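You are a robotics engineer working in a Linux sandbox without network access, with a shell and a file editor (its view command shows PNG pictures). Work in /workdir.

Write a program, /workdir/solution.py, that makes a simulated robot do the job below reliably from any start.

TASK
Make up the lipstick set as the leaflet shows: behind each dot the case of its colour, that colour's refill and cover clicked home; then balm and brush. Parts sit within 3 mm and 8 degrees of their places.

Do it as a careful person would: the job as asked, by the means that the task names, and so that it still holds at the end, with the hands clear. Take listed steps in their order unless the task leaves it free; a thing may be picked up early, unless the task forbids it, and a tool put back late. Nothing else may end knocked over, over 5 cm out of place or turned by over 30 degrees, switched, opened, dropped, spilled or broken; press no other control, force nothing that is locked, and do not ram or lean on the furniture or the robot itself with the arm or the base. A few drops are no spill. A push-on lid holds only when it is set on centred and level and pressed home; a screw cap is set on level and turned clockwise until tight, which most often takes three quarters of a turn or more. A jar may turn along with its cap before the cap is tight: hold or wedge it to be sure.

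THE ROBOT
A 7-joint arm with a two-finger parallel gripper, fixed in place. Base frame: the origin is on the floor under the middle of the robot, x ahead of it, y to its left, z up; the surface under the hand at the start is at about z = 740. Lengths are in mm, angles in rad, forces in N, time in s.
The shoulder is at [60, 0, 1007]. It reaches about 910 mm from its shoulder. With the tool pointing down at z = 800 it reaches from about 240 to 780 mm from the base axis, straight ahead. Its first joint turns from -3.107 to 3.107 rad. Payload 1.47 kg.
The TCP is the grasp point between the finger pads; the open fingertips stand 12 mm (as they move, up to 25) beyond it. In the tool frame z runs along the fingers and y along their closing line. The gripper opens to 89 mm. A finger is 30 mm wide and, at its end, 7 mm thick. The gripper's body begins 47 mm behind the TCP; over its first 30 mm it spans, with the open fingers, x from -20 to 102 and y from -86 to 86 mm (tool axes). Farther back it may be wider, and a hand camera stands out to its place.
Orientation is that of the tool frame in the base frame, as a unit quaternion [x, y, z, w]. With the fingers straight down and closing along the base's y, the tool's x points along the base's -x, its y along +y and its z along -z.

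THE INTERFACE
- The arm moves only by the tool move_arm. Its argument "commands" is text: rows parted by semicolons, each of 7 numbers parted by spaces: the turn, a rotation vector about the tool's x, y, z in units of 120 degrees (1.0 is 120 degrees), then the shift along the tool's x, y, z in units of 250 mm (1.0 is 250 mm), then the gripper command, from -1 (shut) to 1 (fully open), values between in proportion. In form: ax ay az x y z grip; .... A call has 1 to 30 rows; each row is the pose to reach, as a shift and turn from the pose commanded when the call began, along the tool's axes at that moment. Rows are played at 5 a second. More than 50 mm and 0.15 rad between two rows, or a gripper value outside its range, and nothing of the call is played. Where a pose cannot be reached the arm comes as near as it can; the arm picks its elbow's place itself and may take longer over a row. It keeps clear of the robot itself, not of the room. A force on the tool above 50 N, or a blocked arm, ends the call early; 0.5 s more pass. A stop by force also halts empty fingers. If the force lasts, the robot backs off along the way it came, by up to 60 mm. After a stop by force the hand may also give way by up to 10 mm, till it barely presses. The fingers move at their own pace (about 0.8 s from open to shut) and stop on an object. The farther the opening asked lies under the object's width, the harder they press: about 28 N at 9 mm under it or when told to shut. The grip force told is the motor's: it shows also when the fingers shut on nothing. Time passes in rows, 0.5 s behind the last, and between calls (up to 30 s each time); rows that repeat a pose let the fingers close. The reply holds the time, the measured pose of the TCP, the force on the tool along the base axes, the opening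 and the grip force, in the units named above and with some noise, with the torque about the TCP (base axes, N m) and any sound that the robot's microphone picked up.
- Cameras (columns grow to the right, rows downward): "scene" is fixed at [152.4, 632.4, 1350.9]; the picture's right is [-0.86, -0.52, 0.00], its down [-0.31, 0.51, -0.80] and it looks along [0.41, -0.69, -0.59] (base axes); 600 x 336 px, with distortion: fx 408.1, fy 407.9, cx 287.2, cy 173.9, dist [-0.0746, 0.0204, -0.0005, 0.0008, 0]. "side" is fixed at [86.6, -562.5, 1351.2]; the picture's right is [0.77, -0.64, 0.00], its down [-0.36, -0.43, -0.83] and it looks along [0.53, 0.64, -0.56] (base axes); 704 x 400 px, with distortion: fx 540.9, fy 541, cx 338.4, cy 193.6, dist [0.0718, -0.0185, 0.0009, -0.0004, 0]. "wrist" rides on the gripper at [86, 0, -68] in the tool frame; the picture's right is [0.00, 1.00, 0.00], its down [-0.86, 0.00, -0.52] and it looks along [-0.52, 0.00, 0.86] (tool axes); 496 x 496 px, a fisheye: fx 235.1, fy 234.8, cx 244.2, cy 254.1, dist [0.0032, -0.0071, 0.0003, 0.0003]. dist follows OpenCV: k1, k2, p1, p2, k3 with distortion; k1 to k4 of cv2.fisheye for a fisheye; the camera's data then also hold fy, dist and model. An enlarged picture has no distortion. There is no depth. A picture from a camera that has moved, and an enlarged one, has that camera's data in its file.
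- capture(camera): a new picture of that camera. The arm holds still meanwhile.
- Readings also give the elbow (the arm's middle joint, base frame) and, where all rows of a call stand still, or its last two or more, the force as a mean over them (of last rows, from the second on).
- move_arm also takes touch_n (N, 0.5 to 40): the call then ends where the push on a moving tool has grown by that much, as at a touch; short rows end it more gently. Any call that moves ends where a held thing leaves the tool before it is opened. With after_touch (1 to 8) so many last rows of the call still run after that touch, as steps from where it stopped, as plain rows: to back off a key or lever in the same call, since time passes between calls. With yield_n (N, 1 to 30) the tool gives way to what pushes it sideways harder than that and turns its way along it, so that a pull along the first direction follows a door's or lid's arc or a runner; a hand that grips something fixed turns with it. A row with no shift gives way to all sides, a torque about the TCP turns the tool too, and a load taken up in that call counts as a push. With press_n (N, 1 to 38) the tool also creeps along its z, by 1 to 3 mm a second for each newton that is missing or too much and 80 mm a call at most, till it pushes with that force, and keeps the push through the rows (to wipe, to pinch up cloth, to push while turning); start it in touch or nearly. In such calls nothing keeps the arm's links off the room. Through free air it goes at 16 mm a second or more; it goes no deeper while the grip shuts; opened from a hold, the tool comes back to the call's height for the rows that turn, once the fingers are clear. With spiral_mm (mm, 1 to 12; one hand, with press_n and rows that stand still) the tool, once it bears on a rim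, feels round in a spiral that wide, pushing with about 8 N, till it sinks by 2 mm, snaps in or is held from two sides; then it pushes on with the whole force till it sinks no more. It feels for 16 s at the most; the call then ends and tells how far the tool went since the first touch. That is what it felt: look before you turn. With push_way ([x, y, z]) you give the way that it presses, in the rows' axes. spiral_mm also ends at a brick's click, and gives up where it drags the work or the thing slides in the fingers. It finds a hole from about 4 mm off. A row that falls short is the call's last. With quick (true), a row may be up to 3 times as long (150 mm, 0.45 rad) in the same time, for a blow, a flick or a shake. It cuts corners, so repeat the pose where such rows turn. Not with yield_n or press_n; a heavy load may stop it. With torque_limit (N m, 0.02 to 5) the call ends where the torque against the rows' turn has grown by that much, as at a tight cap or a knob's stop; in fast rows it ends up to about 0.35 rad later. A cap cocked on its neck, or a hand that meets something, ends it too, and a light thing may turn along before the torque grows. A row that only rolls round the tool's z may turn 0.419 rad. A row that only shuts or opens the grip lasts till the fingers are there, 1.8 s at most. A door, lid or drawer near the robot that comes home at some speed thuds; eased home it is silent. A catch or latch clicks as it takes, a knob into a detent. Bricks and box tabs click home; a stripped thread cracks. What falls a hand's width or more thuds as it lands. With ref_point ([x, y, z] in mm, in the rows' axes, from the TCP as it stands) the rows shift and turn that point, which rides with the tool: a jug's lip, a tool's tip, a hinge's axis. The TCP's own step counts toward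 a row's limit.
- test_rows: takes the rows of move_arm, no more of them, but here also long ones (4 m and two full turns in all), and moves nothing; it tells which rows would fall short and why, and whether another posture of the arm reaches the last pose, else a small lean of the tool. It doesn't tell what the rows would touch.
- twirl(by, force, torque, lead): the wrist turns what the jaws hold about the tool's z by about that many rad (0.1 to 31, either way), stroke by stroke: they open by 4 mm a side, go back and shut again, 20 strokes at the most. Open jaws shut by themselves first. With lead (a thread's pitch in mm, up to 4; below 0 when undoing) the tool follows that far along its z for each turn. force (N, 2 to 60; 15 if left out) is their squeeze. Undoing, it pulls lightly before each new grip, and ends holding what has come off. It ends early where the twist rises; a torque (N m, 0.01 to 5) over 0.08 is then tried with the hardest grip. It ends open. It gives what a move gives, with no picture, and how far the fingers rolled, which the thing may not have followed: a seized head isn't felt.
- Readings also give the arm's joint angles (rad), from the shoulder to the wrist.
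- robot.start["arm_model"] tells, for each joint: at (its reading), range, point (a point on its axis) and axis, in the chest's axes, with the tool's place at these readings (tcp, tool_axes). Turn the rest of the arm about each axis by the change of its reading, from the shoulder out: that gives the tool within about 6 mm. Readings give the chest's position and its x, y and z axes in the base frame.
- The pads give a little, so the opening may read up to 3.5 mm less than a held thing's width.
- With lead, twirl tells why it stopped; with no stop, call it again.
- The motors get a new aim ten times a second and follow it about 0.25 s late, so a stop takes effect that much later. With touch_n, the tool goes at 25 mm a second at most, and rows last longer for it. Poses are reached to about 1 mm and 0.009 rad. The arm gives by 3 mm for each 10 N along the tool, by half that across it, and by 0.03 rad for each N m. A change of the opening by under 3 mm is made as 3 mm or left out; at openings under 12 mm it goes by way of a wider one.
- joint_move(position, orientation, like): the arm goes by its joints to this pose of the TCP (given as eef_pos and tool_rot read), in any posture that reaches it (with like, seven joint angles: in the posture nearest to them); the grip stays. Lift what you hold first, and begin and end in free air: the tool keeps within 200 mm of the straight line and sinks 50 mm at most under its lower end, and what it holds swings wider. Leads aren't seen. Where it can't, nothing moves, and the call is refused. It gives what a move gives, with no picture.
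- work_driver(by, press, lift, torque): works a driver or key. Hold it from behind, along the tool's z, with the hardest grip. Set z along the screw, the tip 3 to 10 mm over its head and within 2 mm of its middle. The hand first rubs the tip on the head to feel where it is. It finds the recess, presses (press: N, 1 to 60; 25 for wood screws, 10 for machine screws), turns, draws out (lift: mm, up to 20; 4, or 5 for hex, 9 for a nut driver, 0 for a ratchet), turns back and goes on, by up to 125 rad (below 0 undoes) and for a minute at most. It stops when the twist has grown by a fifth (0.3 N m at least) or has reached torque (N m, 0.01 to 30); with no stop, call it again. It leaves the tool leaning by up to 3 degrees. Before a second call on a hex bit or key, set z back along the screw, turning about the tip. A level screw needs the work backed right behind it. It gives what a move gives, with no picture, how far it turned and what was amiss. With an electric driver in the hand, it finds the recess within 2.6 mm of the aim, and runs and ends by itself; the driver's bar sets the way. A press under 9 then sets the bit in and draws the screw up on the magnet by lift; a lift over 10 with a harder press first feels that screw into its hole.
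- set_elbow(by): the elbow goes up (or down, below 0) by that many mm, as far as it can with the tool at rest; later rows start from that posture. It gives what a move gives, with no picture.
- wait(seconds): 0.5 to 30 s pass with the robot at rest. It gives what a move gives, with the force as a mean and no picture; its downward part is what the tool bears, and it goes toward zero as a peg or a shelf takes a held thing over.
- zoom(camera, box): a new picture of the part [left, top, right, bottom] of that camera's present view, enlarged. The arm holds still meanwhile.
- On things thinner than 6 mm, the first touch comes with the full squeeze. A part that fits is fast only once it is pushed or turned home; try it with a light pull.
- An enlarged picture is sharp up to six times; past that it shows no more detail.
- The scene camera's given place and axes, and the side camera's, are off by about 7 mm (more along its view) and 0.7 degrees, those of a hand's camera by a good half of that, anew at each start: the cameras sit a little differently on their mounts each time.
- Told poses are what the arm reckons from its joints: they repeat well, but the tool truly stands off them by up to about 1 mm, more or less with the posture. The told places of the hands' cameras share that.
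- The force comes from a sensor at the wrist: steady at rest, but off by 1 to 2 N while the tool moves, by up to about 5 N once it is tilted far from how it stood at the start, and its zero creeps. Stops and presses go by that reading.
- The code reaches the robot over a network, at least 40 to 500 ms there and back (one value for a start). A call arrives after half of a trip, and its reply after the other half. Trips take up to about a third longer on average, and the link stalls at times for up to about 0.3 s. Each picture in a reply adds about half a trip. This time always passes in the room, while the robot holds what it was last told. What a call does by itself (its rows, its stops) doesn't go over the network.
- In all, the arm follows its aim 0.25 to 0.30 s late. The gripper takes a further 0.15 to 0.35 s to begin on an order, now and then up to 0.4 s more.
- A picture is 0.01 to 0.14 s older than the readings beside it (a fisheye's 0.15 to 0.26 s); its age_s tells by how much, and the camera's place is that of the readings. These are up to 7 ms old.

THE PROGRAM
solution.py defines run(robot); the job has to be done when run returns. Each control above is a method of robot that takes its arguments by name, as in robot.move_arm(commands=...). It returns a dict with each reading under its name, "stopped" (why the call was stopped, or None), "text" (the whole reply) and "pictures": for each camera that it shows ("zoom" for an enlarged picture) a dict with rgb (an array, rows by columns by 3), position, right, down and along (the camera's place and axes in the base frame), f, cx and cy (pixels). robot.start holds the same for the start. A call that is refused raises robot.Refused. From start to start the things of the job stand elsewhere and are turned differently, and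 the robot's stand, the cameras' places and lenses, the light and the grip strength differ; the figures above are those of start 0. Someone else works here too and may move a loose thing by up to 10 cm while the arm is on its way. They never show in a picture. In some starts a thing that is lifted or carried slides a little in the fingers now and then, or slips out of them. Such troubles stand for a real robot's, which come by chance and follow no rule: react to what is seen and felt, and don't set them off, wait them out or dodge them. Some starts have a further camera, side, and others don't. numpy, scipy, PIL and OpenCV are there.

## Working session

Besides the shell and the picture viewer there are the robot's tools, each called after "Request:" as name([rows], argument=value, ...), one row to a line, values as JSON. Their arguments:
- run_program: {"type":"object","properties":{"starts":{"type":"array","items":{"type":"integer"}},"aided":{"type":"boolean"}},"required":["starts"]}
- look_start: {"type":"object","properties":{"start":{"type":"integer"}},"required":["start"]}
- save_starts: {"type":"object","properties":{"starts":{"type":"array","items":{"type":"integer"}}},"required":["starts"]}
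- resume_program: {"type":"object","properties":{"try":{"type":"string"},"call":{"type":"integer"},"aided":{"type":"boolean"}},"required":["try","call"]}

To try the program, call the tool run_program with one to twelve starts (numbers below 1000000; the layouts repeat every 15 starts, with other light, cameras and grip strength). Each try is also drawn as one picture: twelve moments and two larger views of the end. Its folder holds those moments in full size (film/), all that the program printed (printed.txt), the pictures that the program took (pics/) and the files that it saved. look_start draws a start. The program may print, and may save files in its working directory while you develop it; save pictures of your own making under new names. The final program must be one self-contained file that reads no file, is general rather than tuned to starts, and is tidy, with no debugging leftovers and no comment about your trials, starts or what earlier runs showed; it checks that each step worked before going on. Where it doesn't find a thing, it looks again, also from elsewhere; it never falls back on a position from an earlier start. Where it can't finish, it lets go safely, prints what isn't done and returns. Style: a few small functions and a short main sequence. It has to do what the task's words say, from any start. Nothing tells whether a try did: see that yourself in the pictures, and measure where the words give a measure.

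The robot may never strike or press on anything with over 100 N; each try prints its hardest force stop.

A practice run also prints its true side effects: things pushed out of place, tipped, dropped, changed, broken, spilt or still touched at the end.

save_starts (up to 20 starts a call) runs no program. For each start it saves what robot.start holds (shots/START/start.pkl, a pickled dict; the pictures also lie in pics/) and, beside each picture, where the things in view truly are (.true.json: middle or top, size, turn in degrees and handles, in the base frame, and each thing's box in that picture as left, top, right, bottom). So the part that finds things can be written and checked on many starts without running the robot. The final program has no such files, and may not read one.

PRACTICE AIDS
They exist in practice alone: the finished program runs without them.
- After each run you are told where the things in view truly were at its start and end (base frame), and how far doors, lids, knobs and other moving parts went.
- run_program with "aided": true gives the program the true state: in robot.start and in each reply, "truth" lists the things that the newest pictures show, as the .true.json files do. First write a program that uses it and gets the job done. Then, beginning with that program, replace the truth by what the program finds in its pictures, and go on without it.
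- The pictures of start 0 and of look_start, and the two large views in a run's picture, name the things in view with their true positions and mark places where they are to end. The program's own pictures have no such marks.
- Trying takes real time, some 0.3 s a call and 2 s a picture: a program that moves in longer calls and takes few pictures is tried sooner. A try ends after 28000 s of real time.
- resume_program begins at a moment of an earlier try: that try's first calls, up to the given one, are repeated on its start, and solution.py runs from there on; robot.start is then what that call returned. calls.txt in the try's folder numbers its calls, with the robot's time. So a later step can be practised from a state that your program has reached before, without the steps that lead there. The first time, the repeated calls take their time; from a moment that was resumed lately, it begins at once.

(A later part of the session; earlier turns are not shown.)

```bash
cd /workdir; cut -c1-260 runs/010_start4/out.txt | sed -n '1,400p' | grep -v "view " | awk 'NR<=150' | cut -c1-235 | sed -n '12,125p'
```

```text
  33.5 c16    mv 14 {} [539.2, 390.7, 925.8] [-0.  15.1 -0.1] F [0.0, 0.0, -0.2] g 88.8 0.1 q [ 0.6  0.4  0.1  1.7 -0.3  0.9  0.9] [ 0.9 -0.9]  
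  33.5 c18   seen purple cover [567.54 309.57 762.51] [0. 0. 1.] True [334.71   0.66   0.65] err [-1.46 -2.43  0.51] tilt 0
  33.5 c19   seen purple case [598.53 173.36 760.  ] [0. 0. 1.] True [1023.97    0.86    0.93] err [-0.47 -1.64  0.  ] tilt 0
  33.5 c20   seen orange cover [638.17 133.05 762.51] [0. 0. 1.] True [1076.71    0.89    0.89] err [-0.83 -1.95  0.51] tilt 0
  33.5 c21   seen orange case [473.2  183.14 760.  ] [0. 0. 1.] True [1056.26    0.84    0.95] err [-0.8  -1.86  0.  ] tilt 0
  33.5 c22   seen pink cover [687.7  232.91 762.51] [0. 0. 1.] True [1118.97    0.94    0.9 ] err [-0.3  -1.09  0.51] tilt 0
  33.5 c23   seen red case [511.62 226.62 760.  ] [0. 0. 1.] True [778.32   0.69   0.97] err [-0.38 -2.38  0.  ] tilt 0
  40.7 c24    mv 10 {} [540.3, 129.1, 925.2] [-0.  15.1 -0.1] F [-0.1, 0.1, -0.2] g 88.8 0.0 q [ 0.3 -0.  -0.   2.3 -0.1  0.6  0.4] [ 0.6 -0.4]  
  40.7 c26   seen pink case [646.22   8.93 760.  ] [0. 0. 1.] True [942.38   0.85   0.95] err [-0.78 -2.07  0.  ] tilt 0
  40.7 c27   seen red cover [678.55  52.2  762.51] [0. 0. 1.] True [688.18   0.72   0.92] err [-0.45 -1.8   0.51] tilt 0
  40.7 c28   seen brush [522.81  58.24 746.  ] [ 0.96 -0.29  0.  ] False [-40.06   0.63   0.06] err [-92.19 428.24 -49.  ] tilt 0
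  45.6 c29    mv 10 {} [540.2, -130.4, 924.5] [-0.1 14.8  0.1] F [0.0, 0.1, -0.3] g 88.8 0.1 q [ 0.  -0.  -0.3  2.3  0.1  0.6 -0.4] [0.6 0.4]  
  45.6 c31   seen purple refill [ 621.03 -276.81  774.51] [0. 0. 1.] False [3.17 0.6  0.35] err [-0.97 -6.81 -0.49] tilt 0
  45.6 c32   seen orange refill [ 627.83 -171.84  774.51] [0. 0. 1.] True [448.36   0.98   1.  ] err [-1.17 -1.84 -0.49] tilt 0
  45.6 c33   seen pink refill [ 617.03 -325.15  774.51] [0. 0. 1.] False [21.35  0.56  0.44] err [-0.97 -5.15 -0.49] tilt 0
  45.6 c34   seen red refill [ 624.16 -221.76  774.51] [0. 0. 1.] True [365.9    0.7    0.99] err [-0.84 -1.76 -0.49] tilt 0
  45.6 c35   seen balm [ 493.31 -229.52  758.01] [0. 0. 1.] True [377.43   0.59   0.71] err [-1.69 -1.52  0.01] tilt 0
  45.6 c36   seen brush [ 613.37 -370.59  795.51] [0. 0. 1.] True [583.83   0.62   1.  ] err [-1.63 -0.59  0.51] tilt 0
  52.8 c37    mv 10 {} [540.8, -390.1, 924.1] [ 0.  14.8  0.1] F [0.2, 0.2, -0.4] g 88.8 0.1 q [-0.4  0.4 -0.4  1.7  0.5  0.9 -1. ] [0.9 0.9]  
  52.8 c39   seen purple refill [ 620.52 -271.07  774.51] [0. 0. 1.] True [330.35   0.72   0.87] err [-1.48 -1.07 -0.49] tilt 0
  52.8 c40   seen pink refill [ 616.85 -321.1   774.51] [0. 0. 1.] True [345.51   0.75   1.  ] err [-1.15 -1.1  -0.49] tilt 0
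  52.8 c40 == PLAN purple case [598.53 173.36 760.  ] [15. -0.  0.] -> seat cost 0.0
  60.6 c41    mv 20 {} [598.4, 174.1, 826.0] [14.9 -0.1  0. ] F [0.0, 0.1, -0.3] g 32.5 0.0 q [ 0.4  0.5 -0.1  1.8  0.1  0.8  0. ] [ 0.8 -0.1]  
  60.6 c42 forget ('case', 'purple')
  60.6 c43   seen purple case [535.25 149.08 760.  ] [0. 0. 1.] True [275.34   0.72   0.42] err [3.25 0.08 0.  ] tilt 0
  60.6 c44   seen purple case [531.02 147.42 760.  ] [0. 0. 1.] True [1151.44    0.9     0.93] err [-0.98 -1.58  0.  ] tilt 0
  60.6 c44 PRINT purple case: things have moved
  63.0 c45    mv 2 {} [598.3, 174.0, 826.3] [14.9 -0.   0. ] F [0.0, 0.1, -0.2] g 32.5 0.0 q [ 0.4  0.5 -0.1  1.8  0.1  0.8  0. ] [ 0.8 -0.1]  
  63.0 c46 == PLAN purple case [531.02 147.42 760.  ] [15. -0.  0.] -> seat cost 0.0
  65.2 c47    mv 5 {} [530.4, 147.2, 826.0] [14.9 -0.   0. ] F [0.0, 0.2, -0.3] g 32.5 0.1 q [ 0.4  0.3 -0.1  2.1  0.1  0.7  0. ] [ 0.7 -0. ]  
  65.2 c49   seen purple case [531.32 147.59 760.  ] [0. 0. 1.] True [797.55   0.85   0.77] err [-0.68 -1.41  0.  ] tilt 0
  66.8 c50    mv 2 {} [530.7, 147.3, 826.1] [14.9 -0.   0. ] F [0.0, 0.1, -0.1] g 32.5 0.1 q [ 0.4  0.3 -0.1  2.1  0.1  0.7  0. ] [ 0.7 -0. ]  
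  69.0 c51    mv 8 {'touch_n': 4.0} [531.4, 147.5, 795.2] [14.9 -0.1  0. ] F [-0.2, 0.1, -0.4] g 32.5 0.0 q [ 0.4  0.3 -0.1  2.1  0.1  0.7 -0. ] [ 0.7 -0. ]  
  70.7 c52    mv 5 {'touch_n': 3.5} [531.6, 147.5, 789.1] [14.9 -0.1  0. ] F [-0.1, 0.1, -0.3] g 32.5 0.0 q [ 0.4  0.4 -0.1  2.1  0.1  0.6 -0. ] [ 0.6 -0. ]  
  70.7 c52 forget ('case', 'purple')
  73.0 c53    mv 3 {} [531.6, 147.4, 789.2] [14.9 -0.1  0. ] F [-0.1, 0.2, -0.1] g 20.4 27.4 q [ 0.4  0.4 -0.1  2.1  0.1  0.6 -0. ] [ 0.6 -0. ]  
  74.3 c54    mv 3 {} [531.4, 147.8, 852.1] [14.9 -0.1  0. ] F [0.0, 0.2, -0.5] g 20.4 26.7 q [ 0.4  0.2 -0.1  2.1  0.   0.8  0. ] [ 0.8 -0. ]  
  76.4 c55    mv 7 {} [429.8, 35.0, 851.5] [ 0.  -0.2 -0.2] F [-0.2, 0.3, -0.4] g 20.4 27.5 q [ 0.3 -0.1 -0.2  2.6 -0.1  0.7  0.1] [ 0.7 -0.1]  
  78.5 c57    mv 6 {'touch_n': 4.0} [429.7, 35.2, 828.1] [ 0.  -0.2 -0.1] F [-0.1, 0.2, -0.2] g 20.4 27.6 q [ 0.3 -0.1 -0.2  2.6 -0.   0.6  0.1] [ 0.6 -0.1]  
  78.5 c58 grip purple case foot [-0.15  0.   49.1 ] -> [-0.02  0.24 48.99] turn [ 0.   0.3 -0. ] [375.94   0.68   0.63] err [-1.56 -1.11  0.11] tilt 0
  78.5 c58 mouth [428.98  34.86 770.  ] stand [498.55   3.53 740.  ] foot [429.49  34.86 779.11]
  80.2 c59    mv 3 {'touch_n': 4.0} [429.8, 35.1, 822.3] [ 0.  -0.2 -0.1] F [-0.1, 0.1, -0.4] g 20.4 27.7 q [ 0.3 -0.1 -0.2  2.6 -0.   0.6  0.1] [ 0.6 -0.1]  
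  81.3 c60    mv 2 {'touch_n': 4.0} [428.9, 35.3, 822.4] [ 0.  -0.2 -0.1] F [0.2, 0.2, -0.4] g 20.4 27.1 q [ 0.3 -0.1 -0.2  2.6 -0.   0.6  0.1] [ 0.6 -0.1]  
  82.3 c61    mv 2 {'touch_n': 4.0} [428.9, 35.3, 821.0] [ 0.  -0.2 -0.1] F [-0.1, 0.2, -0.2] g 20.4 27.2 q [ 0.3 -0.1 -0.2  2.6 -0.   0.6  0.1] [ 0.6 -0.1]  
  85.4 c62    mv 12 {'touch_n': 3.5} [429.6, 35.2, 801.1] [ 0.  -0.2 -0.2] F [0.0, 0.2, 0.1] g 20.4 27.2 q [ 0.3 -0.  -0.2  2.6 -0.   0.6  0.1] [ 0.6 -0.1] stopped in row 12: the force on the tool changed by as much as was asked; the c
  87.1 c63    mv 5 {'press_n': 4.0} [429.7, 35.2, 801.0] [ 0.  -0.2 -0.2] F [-1.8, 0.0, 4.7] g 20.4 27.7 q [ 0.3 -0.  -0.2  2.6 -0.   0.6  0.1] [ 0.6 -0.1]  
  88.1 c64    mv 2 {} [429.6, 35.2, 801.1] [ 0.  -0.2 -0.1] F [-0.2, 0.3, 0.2] g 20.4 27.1 q [ 0.3 -0.  -0.2  2.6 -0.   0.6  0.1] [ 0.6 -0.1]  
  89.8 c65    mv 3 {} [429.6, 35.2, 801.1] [ 0.  -0.2 -0.1] F [0.0, 0.3, -0.3] g 31.6 0.1 q [ 0.3 -0.  -0.2  2.6 -0.   0.6  0.1] [ 0.6 -0.1]  
  90.8 c66    mv 2 {} [429.3, 35.2, 833.2] [ 0.  -0.2 -0.1] F [0.2, 0.1, -0.2] g 31.6 0.0 q [ 0.3 -0.1 -0.2  2.6 -0.   0.7  0.1] [ 0.7 -0.1]  
  90.8 c67 == PLAN orange case [473.2  183.14 760.  ] [30. -0.  0.] -> seat cost 0.0
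  93.6 c68    mv 8 {} [472.7, 183.1, 825.6] [30.1 -0.  -0.1] F [0.2, 0.1, -0.3] g 31.6 0.1 q [ 0.5  0.2 -0.   2.3  0.   0.7 -0.1] [0.7 0.1]  
  93.6 c70   seen orange case [473.94 184.01 760.  ] [0. 0. 1.] True [981.51   0.86   0.94] err [-0.06 -0.99  0.  ] tilt 0
  95.2 c71    mv 2 {} [473.6, 183.6, 825.7] [30.1 -0.  -0.1] F [0.2, 0.2, -0.4] g 31.6 0.1 q [ 0.5  0.2 -0.   2.3  0.   0.7 -0.1] [0.7 0.1]  
  97.4 c72    mv 8 {'touch_n': 4.0} [474.1, 184.1, 794.9] [30.1 -0.1 -0.1] F [-0.1, 0.1, -0.3] g 31.6 0.0 q [ 0.5  0.2 -0.   2.3  0.   0.6 -0.1] [0.6 0.1]  
  98.8 c73    mv 4 {'touch_n': 3.5} [474.1, 184.0, 789.0] [30.1 -0.1 -0.1] F [0.0, 0.2, -0.2] g 31.6 0.0 q [ 0.5  0.2 -0.   2.3  0.   0.6 -0.1] [0.6 0.1]  
  98.8 c73 forget ('case', 'orange')
 100.5 c74    mv 3 {} [474.2, 184.0, 789.1] [30.1 -0.  -0.1] F [0.1, 0.0, 0.1] g 20.7 23.4 q [ 0.5  0.2 -0.   2.3  0.   0.6 -0.1] [0.6 0.1]  
 101.8 c75    mv 3 {} [474.0, 184.2, 852.3] [30.1 -0.  -0.1] F [0.0, 0.3, -0.6] g 20.7 23.2 q [ 0.5  0.1 -0.   2.3  0.   0.8 -0.1] [0.8 0.1]  
 104.1 c76    mv 8 {} [477.0, 22.7, 858.0] [-0.  -0.2  0.2] F [0.1, 0.2, -0.4] g 20.7 23.5 q [ 0.3 -0.  -0.2  2.4  0.   0.8  0.1] [ 0.8 -0. ]  
 106.7 c78    mv 8 {'touch_n': 4.0} [477.0, 22.5, 827.4] [-0.  -0.3  0.2] F [0.1, -0.1, -0.5] g 20.7 22.6 q [ 0.3  0.1 -0.2  2.4  0.   0.7  0. ] [ 0.7 -0. ]  
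 107.7 c79    mv 2 {'touch_n': 4.0} [478.0, 23.6, 827.5] [-0.  -0.2  0.2] F [0.2, 0.0, -0.4] g 20.7 23.3 q [ 0.3  0.1 -0.2  2.4  0.   0.7  0. ] [ 0.7 -0. ]  
 108.8 c80    mv 2 {'touch_n': 4.0} [478.2, 22.6, 828.2] [-0.  -0.2  0.2] F [0.2, 0.3, -0.5] g 20.7 23.3 q [ 0.3  0.1 -0.2  2.4  0.   0.7  0. ] [ 0.7 -0. ]  
 108.8 c81 grip orange case foot [-0.01 -0.   49.  ] -> [ 0.08  0.41 48.79] turn [-0.   0.1  0. ] [698.68   0.77   0.85] err [-0.92 -0.69  0.4 ] tilt 0
 108.8 c81 mouth [477.78  22.98 770.  ] stand [498.78   3.49 740.  ] foot [478.09  22.39 779.4 ]
 110.3 c82    mv 3 {'touch_n': 4.0} [478.3, 23.7, 822.1] [-0.  -0.2  0.2] F [0.0, 0.1, -0.3] g 20.7 22.9 q [ 0.3  0.1 -0.2  2.4  0.   0.7  0. ] [ 0.7 -0. ]  
 111.4 c83    mv 2 {'touch_n': 4.0} [477.3, 22.6, 822.2] [-0.  -0.2  0.2] F [0.1, 0.1, -0.4] g 20.7 23.2 q [ 0.3  0.1 -0.2  2.4  0.   0.7  0. ] [ 0.7 -0. ]  
 112.4 c84    mv 2 {'touch_n': 4.0} [478.4, 23.7, 821.0] [-0.  -0.2  0.2] F [0.1, 0.1, -0.3] g 20.7 23.2 q [ 0.3  0.1 -0.2  2.4  0.   0.7  0. ] [ 0.7 -0. ]  
 115.5 c85    mv 12 {'touch_n': 3.5} [478.2, 23.6, 801.2] [-0.  -0.2  0.2] F [0.0, 0.1, 0.1] g 20.7 23.7 q [ 0.3  0.1 -0.2  2.4  0.1  0.6  0. ] [ 0.6 -0. ] stopped in row 12: the force on the tool changed by as much as was asked; the c
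 117.2 c86    mv 5 {'press_n': 4.0} [478.3, 23.6, 801.1] [-0.  -0.3  0.2] F [-1.8, 0.0, 4.3] g 20.7 23.1 q [ 0.3  0.1 -0.2  2.4  0.1  0.6  0. ] [ 0.6 -0. ]  
 118.2 c87    mv 2 {} [478.3, 23.6, 801.1] [-0.  -0.2  0.2] F [-1.0, 0.1, 2.5] g 20.7 23.0 q [ 0.3  0.1 -0.2  2.4  0.1  0.6  0. ] [ 0.6 -0. ]  
 119.8 c88    mv 3 {} [478.4, 23.6, 800.2] [-0.  -0.2  0.2] F [0.0, 0.2, 0.0] g 31.9 0.1 q [ 0.3  0.1 -0.2  2.4  0.1  0.6  0. ] [ 0.6 -0. ]  
 120.9 c89    mv 2 {} [477.6, 23.6, 833.0] [-0.  -0.2  0.2] F [0.1, 0.2, -0.3] g 31.9 0.1 q [ 0.3  0.1 -0.2  2.4  0.   0.7  0. ] [ 0.7 -0. ]  
 120.9 c90 == PLAN pink case [646.22   8.93 760.  ] [-0. -0.  0.] -> seat cost 0.0
 123.7 c91    mv 8 {} [646.6, 8.8, 825.7] [-0.   0.   0.2] F [-0.2, 0.1, -0.3] g 31.9 0.0 q [ 0.2  0.6 -0.2  1.7  0.1  0.9 -0.1] [ 0.9 -0. ]  
 123.7 c93   seen pink case [646.     9.68 760.  ] [0. 0. 1.] True [918.74   0.81   0.95] err [-1.   -1.32  0.  ] tilt 0
 125.3 c94    mv 2 {} [646.7, 10.1, 825.9] [-0.   0.   0.2] F [0.1, 0.1, -0.2] g 31.9 0.1 q [ 0.2  0.6 -0.2  1.7  0.1  0.9 -0.1] [ 0.9 -0. ]  
 127.5 c95    mv 8 {'touch_n': 4.0} [645.9, 9.9, 795.2] [0.1 0.  0.2] F [0.0, 0.1, -0.2] g 31.9 0.1 q [ 0.2  0.6 -0.2  1.7  0.1  0.8 -0.1] [ 0.8 -0. ]  
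 129.2 c96    mv 5 {'touch_n': 3.5} [646.2, 9.0, 788.5] [-0.   0.   0.2] F [0.0, 0.2, -0.1] g 31.9 0.1 q [ 0.2  0.6 -0.2  1.7  0.1  0.8 -0.1] [ 0.8 -0. ]  
 129.2 c96 forget ('case', 'pink')
 131.5 c97    mv 3 {} [646.1, 10.1, 788.6] [-0.   0.  -0.1] F [-0.1, 0.2, -0.3] g 20.7 27.5 q [ 0.2  0.6 -0.2  1.7  0.1  0.8 -0.1] [ 0.8 -0. ]  
 132.8 c98    mv 3 {} [646.0, 9.6, 851.5] [-0.   0.  -0.1] F [-0.3, 0.2, -0.6] g 20.7 27.7 q [ 0.2  0.5 -0.2  1.7  0.1  0.9 -0.1] [ 0.9 -0. ]  
 134.7 c99    mv 6 {} [526.1, 11.8, 858.4] [-0.   0.  -0.1] F [-0.2, 0.3, -0.3] g 20.7 28.1 q [ 0.2  0.1 -0.2  2.2  0.   0.8  0. ] [ 0.8 -0. ]  
 137.3 c101    mv 8 {'touch_n': 4.0} [526.5, 11.4, 827.1] [-0.   0.  -0.1] F [0.0, 0.2, -0.4] g 20.7 27.7 q [ 0.2  0.2 -0.2  2.2  0.1  0.7 -0. ] [ 0.7 -0. ]  
 137.3 c102 grip pink case foot [-0.2  0.  48.5] -> [-0.17  0.34 48.26] turn [ 0.   0.4 -0. ] [559.99   0.73   0.76] err [-0.81 -1.    0.84] tilt 1
 137.3 c102 mouth [526.    11.08 770.  ] stand [498.4    3.39 740.  ] foot [526.33  10.97 778.84]
 138.8 c103    mv 3 {'touch_n': 4.0} [526.5, 11.2, 821.0] [ 0.  -0.5 -0.1] F [-0.1, 0.2, -0.5] g 20.7 27.6 q [ 0.2  0.2 -0.2  2.2  0.1  0.7 -0. ] [ 0.7 -0. ]  
 139.9 c104    mv 2 {'touch_n': 4.0} [526.5, 11.2, 821.2] [ 0.  -0.5 -0.1] F [-0.1, 0.1, -0.4] g 20.7 27.1 q [ 0.2  0.2 -0.2  2.2  0.1  0.7 -0. ] [ 0.7 -0. ]  
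 140.9 c105    mv 2 {'touch_n': 4.0} [526.7, 12.2, 821.0] [ 0.  -0.5 -0.1] F [0.0, 0.1, -0.6] g 20.7 27.3 q [ 0.2  0.2 -0.2  2.2  0.1  0.7 -0. ] [ 0.7 -0. ]  
 142.3 c106    mv 12 {'touch_n': 3.5} [526.6, 12.2, 817.6] [ 0.  -0.5 -0.1] F [0.0, 0.1, -0.3] g 20.7 27.7 q [ 0.2  0.2 -0.2  2.2  0.1  0.7 -0. ] [ 0.7 -0. ] stopped in row 4: the force on the tool changed by as much as was asked; the 
 143.4 c107    mv 2 {} [526.2, 12.2, 824.8] [ 0.  -0.5 -0.1] F [-0.2, 0.3, -0.5] g 20.7 28.4 q [ 0.2  0.2 -0.2  2.2  0.1  0.7 -0. ] [ 0.7 -0. ]  
 143.4 c108 grip pink case foot [-0.17  0.34 48.26] -> [-0.06  0.35 48.21] turn [ 0.  0. -0.] [609.11   0.73   0.82] err [-1.24 -1.22  0.59] tilt 1
 143.4 c108 mouth [525.98  11.04 770.  ] stand [498.37   3.36 740.  ] foot [525.76  11.75 776.59]
 144.8 c109    mv 2 {'touch_n': 4.0} [526.1, 11.1, 821.4] [ 0.  -0.5 -0.1] F [-0.2, 0.4, -0.4] g 20.7 27.8 q [ 0.2  0.2 -0.2  2.2  0.1  0.7 -0. ] [ 0.7 -0. ]  
 145.8 c110    mv 2 {'touch_n': 4.0} [526.1, 12.1, 821.4] [ 0.  -0.3 -0.1] F [-0.2, 0.2, -0.2] g 20.7 27.7 q [ 0.2  0.2 -0.2  2.2  0.1  0.7 -0. ] [ 0.7 -0. ]  
 146.9 c111    mv 2 {'touch_n': 4.0} [527.1, 10.6, 821.1] [ 0.  -0.5 -0.1] F [0.0, 0.1, -0.4] g 20.7 27.8 q [ 0.2  0.2 -0.2  2.2  0.1  0.7 -0. ] [ 0.7 -0. ]  
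 149.9 c112    mv 12 {'touch_n': 3.5} [527.2, 11.2, 800.6] [ 0.  -0.5 -0.1] F [-0.1, 0.3, 0.2] g 20.7 27.6 q [ 0.2  0.3 -0.2  2.2  0.1  0.6 -0. ] [ 0.6 -0. ] stopped in row 12: the force on the tool changed by as much as was asked; the
 151.6 c113    mv 5 {'press_n': 4.0} [527.3, 11.3, 800.5] [ 0.  -0.5 -0.1] F [-1.1, 0.3, 2.4] g 20.7 28.0 q [ 0.2  0.3 -0.2  2.2  0.1  0.6 -0. ] [ 0.6 -0. ]  
 152.6 c114    mv 2 {} [527.3, 11.3, 800.5] [ 0.  -0.5 -0.1] F [-1.1, 0.3, 2.5] g 20.7 27.4 q [ 0.2  0.3 -0.2  2.2  0.1  0.6 -0. ] [ 0.6 -0. ]  
 154.2 c115    mv 3 {} [527.2, 11.4, 799.7] [ 0.  -0.5 -0.1] F [0.2, 0.3, -0.1] g 31.6 0.1 q [ 0.2  0.3 -0.2  2.2  0.1  0.6 -0. ] [ 0.6 -0. ]  
 155.3 c116    mv 2 {} [527.3, 11.2, 833.0] [ 0.  -0.5 -0.1] F [0.1, 0.3, 0.1] g 31.6 0.0 q [ 0.2  0.2 -0.2  2.2  0.1  0.7 -0. ] [ 0.7 -0. ]  
 155.3 c117 == PLAN red case [511.62 226.62 760.  ] [30. -0.  0.] -> seat cost 0.0
 158.2 c118    mv 9 {} [511.3, 226.3, 826.5] [29.9  0.1 -0. ] F [-0.1, 0.2, 0.0] g 31.6 0.1 q [ 0.4  0.3  0.   2.1 -0.   0.8 -0. ] [0.7 0.1]  
 158.2 c120   seen red case [511.87 226.66 760.  ] [0. 0. 1.] True [954.44   0.83   0.97] err [-0.13 -2.34  0.  ] tilt 0
 159.8 c121    mv 2 {} [511.3, 226.3, 826.4] [29.9  0.1 -0. ] F [-0.1, 0.1, -0.2] g 31.6 0.1 q [ 0.4  0.3  0.   2.1 -0.   0.8 -0. ] [0.7 0.1]  
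 162.1 c122    mv 8 {'touch_n': 4.0} [511.9, 226.4, 795.1] [29.9 -0.   0. ] F [0.0, 0.0, -0.1] g 31.6 0.1 q [ 0.4  0.4  0.   2.1 -0.   0.7 -0. ] [0.7 0.1]  
 163.5 c123    mv 4 {'touch_n': 3.5} [512.0, 226.3, 788.9] [29.9  0.1 -0. ] F [0.1, 0.2, -0.2] g 31.6 0.0 q [ 0.4  0.4  0.   2.1 -0.   0.7 -0. ] [0.7 0.1]  
 163.5 c123 forget ('case', 'red')
 165.7 c124    mv 3 {} [512.0, 226.3, 788.9] [29.9  0.1 -0. ] F [0.2, 0.2, 0.0] g 20.4 24.4 q [ 0.4  0.4  0.   2.1 -0.   0.7 -0. ] [0.7 0.1]  
 167.0 c125    mv 3 {} [511.8, 226.5, 852.0] [29.9 -0.   0. ] F [-0.2, 0.2, -0.3] g 20.4 25.1 q [ 0.4  0.3  0.   2.1 -0.   0.8 -0. ] [0.8 0.1]  
 169.5 c126    mv 9 {} [575.2, -0.6, 858.6] [-0.   0.  -0.2] F [0.0, 0.1, -0.5] g 20.4 25.2 q [ 0.2  0.3 -0.2  2.   0.1  0.8 -0. ] [ 0.8 -0. ]  
 172.1 c128    mv 8 {'touch_n': 4.0} [575.0, -0.5, 827.2] [0.1 0.  0.2] F [-0.1, 0.2, -0.5] g 20.4 24.9 q [ 0.1  0.3 -0.2  2.   0.1  0.8 -0.1] [0.8 0. ]  
 173.1 c129    mv 2 {'touch_n': 4.0} [575.0, -0.6, 828.3] [0.1 0.1 0.2] F [-0.2, 0.2, -0.4] g 20.4 24.9 q [ 0.1  0.3 -0.2  2.   0.1  0.8 -0.1] [0.8 0. ]  
 174.2 c130    mv 2 {'touch_n': 4.0} [573.9, -1.5, 828.2] [0.1 0.  0.2] F [-0.2, 0.2, -0.5] g 20.4 25.2 q [ 0.1  0.3 -0.2  2.   0.1  0.8 -0.1] [0.8 0. ]  
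 174.2 c131 grip red case foot [-0.03 -0.   48.9 ] -> [ 0.41  0.35 48.75] turn [-0.   0.2 -0. ] [528.66   0.71   0.77] err [-0.72 -0.73  0.45] tilt 0
```

```bash
cd /workdir && cat > dev/show.sh <<'E'
#!/bin/bash
# show.sh run from to : compact log
grep -v " view " $1/out.txt | awk -v a=$2 -v b=$3 '{c=substr($2,2)+0; if(c>=a&&c<=b) print}' | sed -E 's/ q \[[^]]*\] \[[^]]*\]//; s/the force on the tool changed by as much as was asked.*/TOUCH/; s/ +/ /g; s/\{\} //; s/'"'"'//g' | cut -c1-${4:-190}
E
chmod +x dev/show.sh; dev/show.sh runs/010_start4 138 226 | grep -v "touch_n: 4.0"
```

```text
 184.6 c138 == PLAN purple refill [ 620.52 -271.07 774.51] [-60. -0. 0.] -> seat cost 0.0
 188.2 c139 mv 12 [620.4, -271.3, 841.6] [-59.7 -0.2 0. ] F [-0.1, 0.2, -0.3] g 26.3 0.0 
 188.2 c141 seen purple refill [ 620.55 -270.69 774.51] [0. 0. 1.] True [390.67 0.73 0.91] err [-1.45 -0.69 -0.49] tilt 0
 189.8 c142 mv 2 [620.4, -271.2, 841.7] [-59.7 -0.2 0. ] F [-0.1, 0.3, -0.4] g 26.3 0.0 
 193.9 c144 mv 4 {touch_n: 3.5} [620.3, -270.5, 792.1] [-60.3 -0.3 -0. ] F [-0.1, 0.4, -0.2] g 26.3 0.1 
 193.9 c144 forget (refill, purple)
 195.8 c145 mv 3 [620.3, -270.5, 792.2] [-60.3 -0.3 -0. ] F [-0.1, 0.3, -0.1] g 15.7 21.5 
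 197.1 c146 mv 3 [620.4, -270.2, 864.6] [-60.3 -0.3 -0. ] F [0.0, 0.1, -0.3] g 15.7 20.8 
 200.4 c147 mv 13 [428.7, 34.8, 853.6] [-0.2 -0.2 -0. ] F [0.1, 0.2, -0.4] g 15.7 21.6 
 201.9 c150 grip purple refill foot [ 0.49 -0. 45.1 ] -> [ 0.8 0.48 45.04] turn [ 0. 0.3 -0. ] [457.72 0.72 0.97] err [-0.84 -0.79 0.37] tilt 0
 201.9 c150 mouth [428.72 34.55 792. ] stand [498.13 3.54 740. ] foot [429.32 34.22 800.86]
 205.9 c153 mv 12 {touch_n: 3.5} [427.5, 35.1, 837.1] [-0.3 -0.2 -0. ] F [0.1, 0.4, -0.3] g 15.7 21.2 stopped in row 4: TOUCH
 206.9 c154 mv 2 [427.6, 35.2, 844.0] [-0.3 -0.6 -0.5] F [0.0, 0.5, -0.5] g 15.7 20.2 
 206.9 c155 grip purple refill foot [ 0.8 0.48 45.04] -> [ 0.81 0.55 45.06] turn [-0. 0.1 0. ] [472.53 0.74 0.97] err [-1.09 -1.49 0.45] tilt 1
 206.9 c155 mouth [429.13 34.55 792. ] stand [498.55 3.48 740. ] foot [427.96 34.29 798.94]
 211.1 c157 mv 12 {touch_n: 3.5} [429.0, 35.4, 822.6] [-0.2 -0.7 -0. ] F [-0.1, 0.2, 0.1] g 15.7 20.8 stopped in row 11: TOUCH
 212.8 c158 mv 5 {press_n: 14.0} [430.8, 35.6, 821.9] [-0.2 -0.3 0.1] F [-3.0, 0.5, 13.6] g 15.7 21.0 
 213.8 c159 mv 2 [430.5, 35.2, 822.3] [-0.2 -0.3 0.1] F [-0.5, 0.5, 5.8] g 15.7 21.3 
 215.4 c160 mv 5 {press_n: 18.0} [431.2, 35.3, 820.1] [-0.2 -0.3 0.1] F [-4.5, 0.6, 16.7] g 15.7 21.0 snap
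 216.5 c161 mv 2 [431.2, 35.2, 820.2] [-0.2 -0.3 0.1] F [-1.9, 0.9, 9.5] g 15.7 20.8 
 218.5 c162 mv 3 [431.2, 35.2, 820.4] [-0.2 -0.3 0.1] F [0.0, 0.2, -0.1] g 26.9 0.2 
 219.8 c163 mv 3 [428.8, 35.4, 864.6] [-0.2 -0.8 0.2] F [-0.3, 0.2, -0.3] g 26.9 0.1 
 219.8 c163 PRINT purple refill: the arm was stopped on its way
 220.8 c164 mv 2 [429.5, 35.0, 871.9] [-0.2 -0.7 0.2] F [0.1, 0.2, -0.1] g 26.9 0.1 
 220.8 c165 == PLAN orange refill [ 627.83 -171.84 774.51] [-60. -0. 0.] -> seat cost 0.1
 224.4 c166 mv 12 [627.8, -172.8, 844.9] [-60. 0.4 -0. ] F [-0.1, 0.3, -0.1] g 26.9 0.1 
 224.4 c168 seen orange refill [ 627.5 -171.26 774.51] [0. 0. 1.] True [634.26 0.99 1. ] err [-1.5 -1.26 -0.49] tilt 0
 225.9 c169 mv 2 [627.2, -171.3, 845.6] [-60. 0.4 -0. ] F [-0.2, 0.2, -0.1] g 26.9 0.1 
 230.4 c171 mv 5 {touch_n: 3.5} [627.5, -171.3, 792.6] [-60. 0.4 -0. ] F [0.0, 0.3, 0.1] g 26.9 0.0 
 230.4 c171 forget (refill, orange)
 232.1 c172 mv 3 [627.4, -171.4, 793.3] [-60. 0.4 -0. ] F [0.5, 0.0, 1.1] g 15.7 20.0 
 233.4 c173 mv 3 [627.3, -172.4, 866.6] [-60. 0.4 -0. ] F [-0.1, 0.2, -0.2] g 15.7 19.9 
 236.7 c174 mv 12 [477.7, 22.7, 894.8] [-0.1 0.2 0. ] F [0.3, -0.3, -0.1] g 15.7 19.6 
 241.9 c179 grip orange refill foot [-0.36 -0. 45.6 ] -> [-0.17 0.44 45.67] turn [0. 0.1 0. ] [495.37 0.8 0.89] err [-0.17 -1.04 0.84] tilt 0
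 241.9 c179 mouth [477.57 23.11 792. ] stand [498.35 3.44 740. ] foot [477.72 22.96 801.33]
 248.7 c183 mv 12 {touch_n: 3.5} [478.7, 23.4, 822.9] [-0.1 0.1 0. ] F [-0.2, 0.1, 0.6] g 15.7 20.0 stopped in row 12: TOUCH
 250.3 c184 mv 5 {press_n: 14.0} [480.1, 23.6, 822.1] [-0.1 0.5 0. ] F [-3.2, -0.8, 13.5] g 15.7 20.3 
 251.3 c185 mv 2 [479.6, 23.8, 822.4] [-0.1 0.5 0. ] F [-0.3, -0.2, 5.5] g 15.7 20.0 
 253.0 c186 mv 5 {press_n: 18.0} [480.7, 23.8, 820.3] [-0.1 0.5 0.1] F [-4.6, 0.3, 16.5] g 15.7 20.5 snap
 254.0 c187 mv 2 [480.6, 23.9, 820.4] [-0.1 0.5 0. ] F [-2.7, -0.6, 11.5] g 15.7 19.8 
 256.1 c188 mv 3 [480.3, 24.0, 820.6] [-0.1 0.5 0. ] F [-0.2, 0.2, 0.0] g 26.9 0.1 
 257.3 c189 mv 3 [478.7, 23.7, 864.1] [-0.1 0.3 0. ] F [-0.1, 0.1, 0.0] g 26.9 0.2 
 257.3 c189 PRINT orange refill: the arm was stopped on its way
 258.4 c190 mv 2 [478.4, 23.9, 871.1] [-0.1 0.3 0. ] F [-0.2, 0.0, 0.1] g 26.9 0.0 
 258.4 c191 == PLAN pink refill [ 616.85 -321.1 774.51] [60. -0. 0.] -> seat cost 0.3
 262.2 c192 mv 13 [616.4, -321.3, 887.0] [60.2 -0.1 0.1] F [-0.1, 0.2, -0.1] g 26.9 0.0 
 262.2 c194 seen pink refill [ 617.07 -321.43 774.51] [0. 0. 1.] True [308.84 0.61 1. ] err [-0.93 -1.43 -0.49] tilt 0
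 263.8 c195 mv 2 [617.2, -321.4, 886.7] [60.1 -0.1 0.1] F [0.0, 0.0, -0.1] g 26.9 0.1 
 269.9 c197 mv 5 {touch_n: 3.5} [617.4, -321.2, 792.7] [60.1 -0.1 0.1] F [-0.1, 0.1, 0.2] g 26.9 0.1 
 269.9 c197 forget (refill, pink)
 271.5 c198 mv 3 [617.4, -321.2, 792.8] [60.1 -0.1 0.1] F [0.0, 0.2, 0.2] g 16.0 19.7 
 273.0 c199 mv 4 [616.7, -321.7, 909.9] [60.1 -0.1 0.1] F [0.0, 0.0, 0.2] g 16.0 20.0 
 276.1 c200 mv 12 [527.2, 10.9, 894.3] [-0. -0.3 0. ] F [-0.1, 0.3, -0.2] g 16.0 19.8 
 281.4 c205 grip pink refill foot [-0.28 0. 45.7 ] -> [ 0.25 0.51 45.64] turn [ 0. 0.2 -0. ] [570.64 0.82 0.99] err [-1.07 -1.06 -0.43] tilt 0
 281.4 c205 mouth [526.47 10.85 792. ] stand [498.62 3.4 740. ] foot [526.14 10.9 802.06]
 286.1 c207 mv 12 {touch_n: 3.5} [527.0, 11.1, 821.9] [-0. -0.5 0. ] F [-0.1, 0.2, 0.6] g 16.0 19.7 stopped in row 12: TOUCH
 287.7 c208 mv 5 {press_n: 14.0} [528.8, 11.5, 821.1] [-0. -0.2 0. ] F [-5.0, 0.2, 14.2] g 16.0 19.7 
 288.8 c209 mv 2 [528.4, 11.4, 821.4] [-0. -0.1 0. ] F [-0.6, 0.0, 4.8] g 16.0 19.7 
 290.4 c210 mv 5 {press_n: 18.0} [529.8, 11.8, 818.8] [-0. 0.1 0. ] F [-4.9, 0.3, 16.2] g 16.0 19.6 snap
 291.4 c211 mv 2 [529.5, 11.8, 818.8] [ 0.1 0.2 -0. ] F [-1.0, 0.5, 9.6] g 16.0 19.7 
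 293.3 c212 mv 3 [529.4, 11.7, 819.1] [ 0.1 0.2 -0. ] F [0.0, 0.2, 0.1] g 26.9 0.0 
 294.6 c213 mv 3 [527.4, 11.3, 863.1] [ 0.1 -0.2 0.1] F [0.1, 0.3, -0.2] g 26.9 0.1 
 294.6 c213 PRINT pink refill: the arm was stopped on its way
 295.6 c214 mv 2 [528.0, 11.0, 871.5] [ 0.1 -0.3 0.1] F [-0.1, 0.1, -0.1] g 26.9 0.1 
 295.6 c215 == PLAN pink refill [529.66 11.28 800.67] [0. 1. 0.] -> seat cost 0.0
 297.6 c216 mv 4 [529.2, 11.0, 871.3] [-0. 0.5 0. ] F [0.0, 0.0, -0.1] g 26.9 0.1 
 297.6 c218 seen pink refill [524.31 11.04 800.67] [-0.01 -0. 1. ] True [544.22 0.95 0.86] err [-2.69 -0.96 -2.33] tilt 0
 299.2 c219 mv 2 [524.2, 11.3, 872.3] [ 0.1 0.5 -0. ] F [0.0, 0.3, -0.2] g 26.9 0.1 
 303.5 c221 mv 4 {touch_n: 3.5} [524.4, 11.5, 819.6] [ 0.1 0.5 -0. ] F [-0.1, 0.2, -0.1] g 26.9 0.1 
 303.5 c221 forget (refill, pink)
 305.1 c222 mv 3 [524.4, 11.5, 819.6] [ 0.1 0.5 -0. ] F [0.0, 0.3, 0.0] g 16.0 20.6 
 306.5 c223 mv 3 [524.0, 10.6, 894.3] [-0. 0.5 0. ] F [-0.2, 0.3, -0.5] g 16.0 20.3 
 307.9 c224 mv 4 [526.4, 10.5, 894.3] [-0. 0. 0.] F [-0.2, 0.3, -0.4] g 16.0 20.4 
 307.9 c225 forget (case, pink)
 307.9 c226 seen pink cover [487.1 13.73 780.5 ] [ 0.92 -0.4 0. ] True [510.64 0.97 0.49] err [-200.9 -220.27 18.5 ] tilt 0
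 307.9 c226 Traceback (most recent call last):
```

```bash
cd /workdir && grep -n -E "PLAN|PRINT" runs/010_start0/out.txt | cut -c1-150 | sed -n '5,32p'; a=$(grep "PLAN orange refill" runs/010_start0/out.txt | head -1 | awk '{print substr($2,2)}'); dev/show.sh runs/010_start0 $a $((a+24))
```

```text
134: 148.0 c94 == PLAN pink case [532.41 149.   760.  ] [15. -0.  0.] -> seat cost 0.0
162: 182.9 c117 == PLAN red case [624.95 159.39 760.  ] [15. -0.  0.] -> seat cost 0.0
188: 216.6 c138 == PLAN purple refill [ 543.04 -237.77  774.51] [-45.  -0.   0.] -> seat cost 0.0
215: 253.7 c160 PRINT purple refill: the arm was stopped on its way
218: 254.9 c162 == PLAN orange refill [ 647.16 -147.15  748.  ] [-131.  -30.    0.] ('->', array([ 640.  , -200.  ,  767.51]), array([0., 0., 1.])) co
241: 292.0 c181 == PLAN orange refill [ 640.67 -199.99  767.51] [-15.  -0.   0.] -> seat cost 0.0
253: 311.3 c190 PRINT orange refill: the arm was stopped on its way
258: 312.9 c193 == PLAN orange refill [487.53 164.66 748.  ] [104.   0.   0.] ('->', array([460., 220., 748.]), array([-0.48,  0.88,  0.  ])) cost 0.3
282: 352.5 c213 == PLAN orange refill [459.3  220.1  747.94] [119. -40.  -0.] ('->', array([460.  , 220.  , 767.51]), array([0., 0., 1.])) cost 0.1
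307: 393.1 c234 == PLAN orange refill [459.63 220.4  767.51] [30. -0.  0.] -> seat cost 0.0
336: 435.4 c258 PRINT orange refill: the arm was stopped on its way
339: 436.6 c260 == PLAN pink refill [ 556.04 -286.97  774.51] [-60.  -0.   0.] -> seat cost 0.4
367: 479.8 c283 PRINT pink refill: the arm was stopped on its way
370: 481.0 c285 == PLAN red refill [ 530.39 -190.2   774.51] [-15.  -0.   0.] -> seat cost 0.0
397: 520.2 c307 PRINT red refill: the arm was stopped on its way
400: 521.5 c309 == PLAN purple cover [574.38 351.98 750.5 ] [166. -40.  -0.] ('->', array([540.  , 380.  , 762.51]), array([0., 0., 1.])) cost 0.2
425: 563.6 c330 == PLAN purple cover [540.1  379.37 762.51] [45. -0.  0.] -> seat cost 0.0
460: 616.8 c358 PRINT purple cover: the arm was stopped on its way
463: 618.0 c360 == PLAN orange cover [564.57 193.   762.51] [15. -0.  0.] -> seat cost 0.0
503: 697.2 c391 PRINT orange cover: it does not go in
518: 715.9 c404 == PLAN orange cover [539.9  180.5  762.51] [15. -0.  0.] -> seat cost 0.0
562: 797.7 c439 PRINT orange cover: it does not go in
577: 816.5 c452 == PLAN orange cover [541.08 180.27 762.51] [15. -0.  0.] -> seat cost 0.0
620: 886.0 c486 PRINT orange cover: the arm was stopped on its way
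623: 887.2 c488 == PLAN orange cover [514.58  52.97 814.74] [-0.  0. -0.] -> seat cost 0.0
654: 929.7 c514 PRINT orange cover: the arm was stopped on its way
657: 931.0 c516 == PLAN orange cover [517.06  53.26 813.1 ] [ 0.  1. -0.] -> seat cost 0.0
673: 945.5 c527 PRINT orange cover: there is no room for the hand
 254.9 c162 == PLAN orange refill [ 647.16 -147.15 748. ] [-131. -30. 0.] (->, array([ 640. , -200. , 767.51]), array([0., 0., 1.])) cost 0.7
 262.3 c163 mv 20 [629.1, -127.5, 870.3] [-117.5 -27.2 -0.2] F [-0.1, -0.5, -0.3] g 26.7 0.0 
 263.9 c164 mv 4 [646.8, -148.0, 830.4] [-130.8 -30. -0. ] F [0.3, -0.2, 0.3] g 26.7 0.1 
 263.9 c166 seen orange refill [ 647.28 -145.54 748. ] [-0.66 -0.75 0. ] True [814.28 0.95 0.96] err [0.28 0.46 0. ] tilt 90
 266.4 c167 mv 2 [647.1, -146.0, 830.9] [-131.3 -30. -0. ] F [0.3, -0.8, 0.1] g 26.7 0.1 
 269.6 c168 mv 12 {touch_n: 4.0} [647.1, -145.7, 776.9] [-131.3 -30. 0.1] F [0.3, -0.2, 0.1] g 26.7 0.1 
 271.4 c169 mv 5 {touch_n: 3.5} [646.5, -145.8, 771.0] [-131.3 -30. -0. ] F [0.5, -0.2, -0.1] g 26.7 0.2 
 271.4 c169 forget (refill, orange)
 273.8 c170 mv 3 [646.5, -145.8, 771.1] [-131.3 -30. -0. ] F [0.7, -0.3, -0.2] g 16.1 24.4 
 275.3 c171 mv 3 [646.5, -145.7, 833.6] [-131.3 -30. -0. ] F [0.4, -0.5, -0.3] g 16.1 24.4 
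 279.4 c172 mv 16 [646.3, -177.7, 831.1] [-105.1 59.9 0.1] F [0.1, 1.1, -0.4] g 16.1 24.4 
 279.4 c174 grip orange refill foot [-12.92 -0. 34.04] -> [-13.3 0.4 33.63] turn [-0. -0.4 -0. ] [406.74 0.8 1. ] err [ 0.03 0.51 -0.77] tilt 0
 283.9 c175 mv 12 {touch_n: 4.0} [645.9, -178.1, 777.4] [-105.1 60.5 0.1] F [-0.2, 0.6, -0.9] g 16.1 24.6 
 285.1 c176 mv 2 {touch_n: 4.0} [646.1, -178.1, 778.9] [-105.2 60.7 0.1] F [-0.3, 0.7, -0.7] g 16.1 24.6 
 287.5 c177 mv 9 {touch_n: 3.5} [647.0, -178.2, 767.3] [-105.2 60.7 0.1] F [0.2, 0.5, 0.0] g 16.1 24.3 stopped in row 8: TOUCH
 288.7 c178 mv 2 [647.0, -178.2, 767.3] [-105.2 60.7 0.1] F [0.2, 0.7, -0.3] g 16.1 24.2 
 290.5 c179 mv 3 [647.0, -178.2, 767.3] [-105.2 60.7 0.1] F [0.1, 0.6, -0.6] g 26.7 0.1 
 292.0 c180 mv 3 [646.6, -178.1, 838.6] [-105.1 60.5 0.1] F [-0.5, 0.5, -0.3] g 26.7 0.0 
 292.0 c181 == PLAN orange refill [ 640.67 -199.99 767.51] [-15. -0. 0.] -> seat cost 0.0
 297.4 c182 mv 18 [640.1, -200.2, 835.9] [-15.1 -0.1 -0. ] F [-0.2, -0.1, 0.0] g 26.7 0.1 
 297.4 c184 seen orange refill [ 639.92 -200.75 767.51] [0. 0. 1.] True [673.3 0.91 0.99] err [-1.08 0.25 -0.49] tilt 0
 299.8 c185 mv 2 [640.2, -200.3, 836.2] [-15.1 -0. 0. ] F [-0.4, 0.0, 0.0] g 26.7 0.0 
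 302.6 c186 mv 10 {touch_n: 4.0} [640.1, -201.3, 791.7] [-15.1 -0.1 -0. ] F [0.0, -0.2, -0.1] g 26.7 0.1 
```

```bash
cd /workdir && dev/show.sh runs/010_start0 188 193 260; echo; dev/show.sh runs/010_start0 339 391 | grep -v "touch_n: 4.0"
```

```text
 306.5 c188 mv 3 [640.1, -200.7, 786.2] [-15.1 -0. 0. ] F [0.0, -0.3, -0.1] g 16.1 25.0 
 308.1 c189 mv 3 [640.8, -201.4, 849.2] [-15.1 -0. 0. ] F [0.0, -0.1, -0.2] g 16.1 25.0 
 311.3 c190 mv 12 [510.3, 52.1, 894.7] [-0.1 -0. 0.3] F [0.1, -0.3, -0.4] g 5.6 0.1 stopped in row 12: the held thing left the tool; the commanded pose is now the measured one 
 311.3 c190 PRINT orange refill: the arm was stopped on its way
 312.9 c191 mv 2 [510.4, 52.0, 894.6] [-0.1 -0. 0.3] F [0.2, -0.3, -0.3] g 26.7 0.0 
 312.9 c193 seen orange refill [487.53 164.66 748. ] [ 0.25 -0.97 0. ] True [923.23 0.96 0.95] err [-0.47 0.66 0. ] tilt 90
 312.9 c193 == PLAN orange refill [487.53 164.66 748. ] [104. 0. 0.] (->, array([460., 220., 748.]), array([-0.48, 0.88, 0. ])) cost 0.3

 581.9 c339 mv 12 [463.7, 68.7, 890.9] [14.9 -0. -0.1] F [-0.4, 0.1, -0.3] g 20.8 22.6 
 586.6 c344 grip purple cover foot [ 0.07 -0. 42.7 ] -> [ 0.65 0.28 42.35] turn [-0. 0.4 0. ] [551.65 0.68 0.87] err [-0.68 -0.18 1.06] tilt 0
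 586.6 c344 mouth [464.94 69.28 811.96] stand [529.68 31.05 740. ] foot [463.51 68.82 837.55]
 592.3 c346 mv 25 {touch_n: 3.5} [465.1, 69.2, 854.8] [15.1 -0.7 0.2] F [-0.5, -0.1, 0.0] g 20.8 22.3 stopped in row 15: TOUCH
 593.5 c347 mv 2 [464.8, 68.9, 861.5] [15.1 -0.6 0.2] F [-0.1, -0.4, -1.0] g 20.8 22.4 
 593.5 c348 grip purple cover foot [ 0.65 0.28 42.35] -> [ 0.83 0.38 42.18] turn [-0. 0.2 -0. ] [383. 0.6 0.84] err [ 0.25 -0.29 0.83] tilt 1
 593.5 c348 mouth [466.2 69.43 811.96] stand [529.62 30.86 740. ] foot [465.28 68.78 819.32]
 597.5 c350 mv 16 {touch_n: 3.5} [465.4, 69.7, 854.9] [15.1 -0.7 0.2] F [-0.8, -0.4, 0.2] g 20.8 22.8 stopped in row 6: TOUCH
 605.8 c351 mv 5 {press_n: 8.0, spiral_mm: 2.5} [464.1, 69.8, 836.1] [15.1 0.8 0.1] F [-0.2, -0.1, 1.6] g 20.8 22.5 stopped in row 5: it sank and bears again, or is held from two sides; the 
 607.0 c352 mv 2 [464.3, 69.9, 836.1] [15.1 0.9 0.1] F [-0.3, 0.0, 1.2] g 20.8 22.8 
 608.9 c353 mv 5 {press_n: 14.0} [467.4, 70.5, 835.6] [15.1 1.3 0.1] F [-2.8, -0.7, 14.3] g 20.8 22.6 
 610.2 c354 mv 2 [466.2, 70.0, 835.8] [15.1 1.3 0.1] F [-0.5, -0.3, 6.9] g 20.8 22.7 
 612.0 c355 mv 5 {press_n: 18.0} [467.5, 70.6, 834.2] [15.1 1.4 0. ] F [-3.4, -0.7, 18.0] g 20.8 22.8 snap
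 613.2 c356 mv 2 [467.3, 70.5, 834.3] [15.1 1.5 0.1] F [-0.3, -0.2, 10.1] g 20.8 22.6 
 615.5 c357 mv 3 [467.2, 70.5, 834.6] [15.1 1.5 0.1] F [-0.5, -0.4, 0.0] g 31.9 0.1 
 616.8 c358 mv 2 [465.0, 70.1, 871.0] [15.1 0.9 0.3] F [0.1, -0.1, -0.7] g 31.9 0.1 
 616.8 c358 PRINT purple cover: the arm was stopped on its way
 618.0 c359 mv 2 [465.1, 69.7, 879.7] [15.1 0.9 0.3] F [0.1, -0.2, -0.3] g 31.9 0.1 
 618.0 c360 == PLAN orange cover [564.57 193. 762.51] [15. -0. 0.] -> seat cost 0.0
 621.5 c361 mv 9 [564.0, 192.8, 825.8] [15.1 0.1 -0.4] F [0.4, 0.0, -0.3] g 31.9 0.0 
 621.5 c363 seen orange cover [564.92 192.91 762.51] [0. 0. 1.] True [955.76 0.84 0.92] err [-0.08 -0.09 0.51] tilt 0
 623.8 c364 mv 2 [564.8, 193.4, 826.4] [15.1 0.2 -0.4] F [-0.1, -0.4, -0.3] g 31.9 0.1 
 628.3 c366 mv 5 {touch_n: 3.5} [565.0, 192.9, 783.1] [15.1 0. 0.1] F [-0.3, -0.4, -0.1] g 31.9 0.0 
 628.3 c366 forget (cover, orange)
 630.6 c367 mv 3 [564.9, 192.8, 782.9] [15.1 0. 0.1] F [-0.4, -0.4, -0.1] g 20.8 24.1 
 632.2 c368 mv 3 [565.3, 192.7, 845.9] [15.1 0. 0.1] F [-0.2, -0.1, -0.6] g 20.8 24.8 
 634.7 c369 mv 8 [511.0, 52.2, 899.2] [ 0. -0.2 -0.2] F [-0.1, 0.3, -0.3] g 20.8 24.6 
 637.3 c372 grip orange cover foot [-0.09 0. 43.1 ] -> [ 0.22 0.31 42.45] turn [-0. 0.7 -0. ] [717.32 0.76 0.91] err [-0.15 0.1 0.76] tilt 0
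 637.3 c372 mouth [512.81 52.79 811.19] stand [529.42 31.29 740. ] foot [511.12 52.09 837.25]
 645.8 c376 mv 25 {touch_n: 3.5} [513.2, 53.0, 854.7] [-0. -0.7 0.2] F [-0.2, -0.3, 0.5] g 20.8 24.3 stopped in row 16: TOUCH
 647.0 c377 mv 2 [513.6, 52.9, 862.1] [-0. -0.6 0.2] F [-0.7, -0.1, -0.3] g 20.8 24.9 
 647.0 c378 grip orange cover foot [ 0.22 0.31 42.45] -> [ 0.46 0.42 42.2 ] turn [-0. 0.3 -0. ] [594.14 0.7 0.9 ] err [-0.51 -0.43 0.41] tilt 1
 647.0 c378 mouth [513.07 52.77 811.19] stand [529.58 31.28 740. ] foot [513.64 52.64 819.9 ]
 651.0 c380 mv 16 {touch_n: 3.5} [513.1, 52.6, 854.9] [ 0. -1.1 -0.1] F [-0.1, 0.3, 0.2] g 20.8 24.8 stopped in row 6: TOUCH
 668.4 c381 mv 5 {press_n: 8.0, spiral_mm: 2.5} [512.6, 52.4, 854.4] [ 0.5 -0.5 0. ] F [0.2, -0.1, 7.2] g 20.5 24.7 
 669.7 c382 mv 2 [512.2, 52.9, 854.9] [-0.1 -0.6 -0.2] F [0.2, -0.1, 4.5] g 20.5 24.5 
 671.0 c383 mv 2 [510.9, 52.2, 858.8] [ 0. -0.9 -0.3] F [0.0, -0.5, -0.3] g 20.5 24.1 
 671.0 c384 grip orange cover foot [ 0.47 0.42 43.71] -> [-0.32 0.47 43.01] turn [-0. 0.4 -0. ] [576.11 0.69 0.91] err [-1.29 -0.37 -0.69] tilt 2
 671.0 c384 mouth [513.04 52.35 811.19] stand [529.34 31.28 740. ] foot [509.89 51.47 815.81]
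 677.2 c388 mv 14 {touch_n: 3.5} [515.2, 52.7, 854.5] [-0.5 -1.7 0.1] F [-0.4, -0.4, 0.0] g 20.5 24.2 stopped in row 5: TOUCH
 694.7 c389 mv 5 {press_n: 8.0, spiral_mm: 2.5} [513.4, 51.6, 854.3] [-1.4 -1.4 0.2] F [0.3, 0.2, 7.1] g 20.5 24.3 
 696.0 c390 mv 2 [513.2, 52.5, 854.4] [-0.9 -1.6 0.1] F [0.3, -0.2, 4.2] g 20.5 24.1 
 697.2 c391 mv 2 [510.7, 50.9, 858.6] [-0.9 -1.9 -0.1] F [-0.1, -0.1, -0.3] g 20.5 24.2 
 697.2 c391 PRINT orange cover: it does not go in
```

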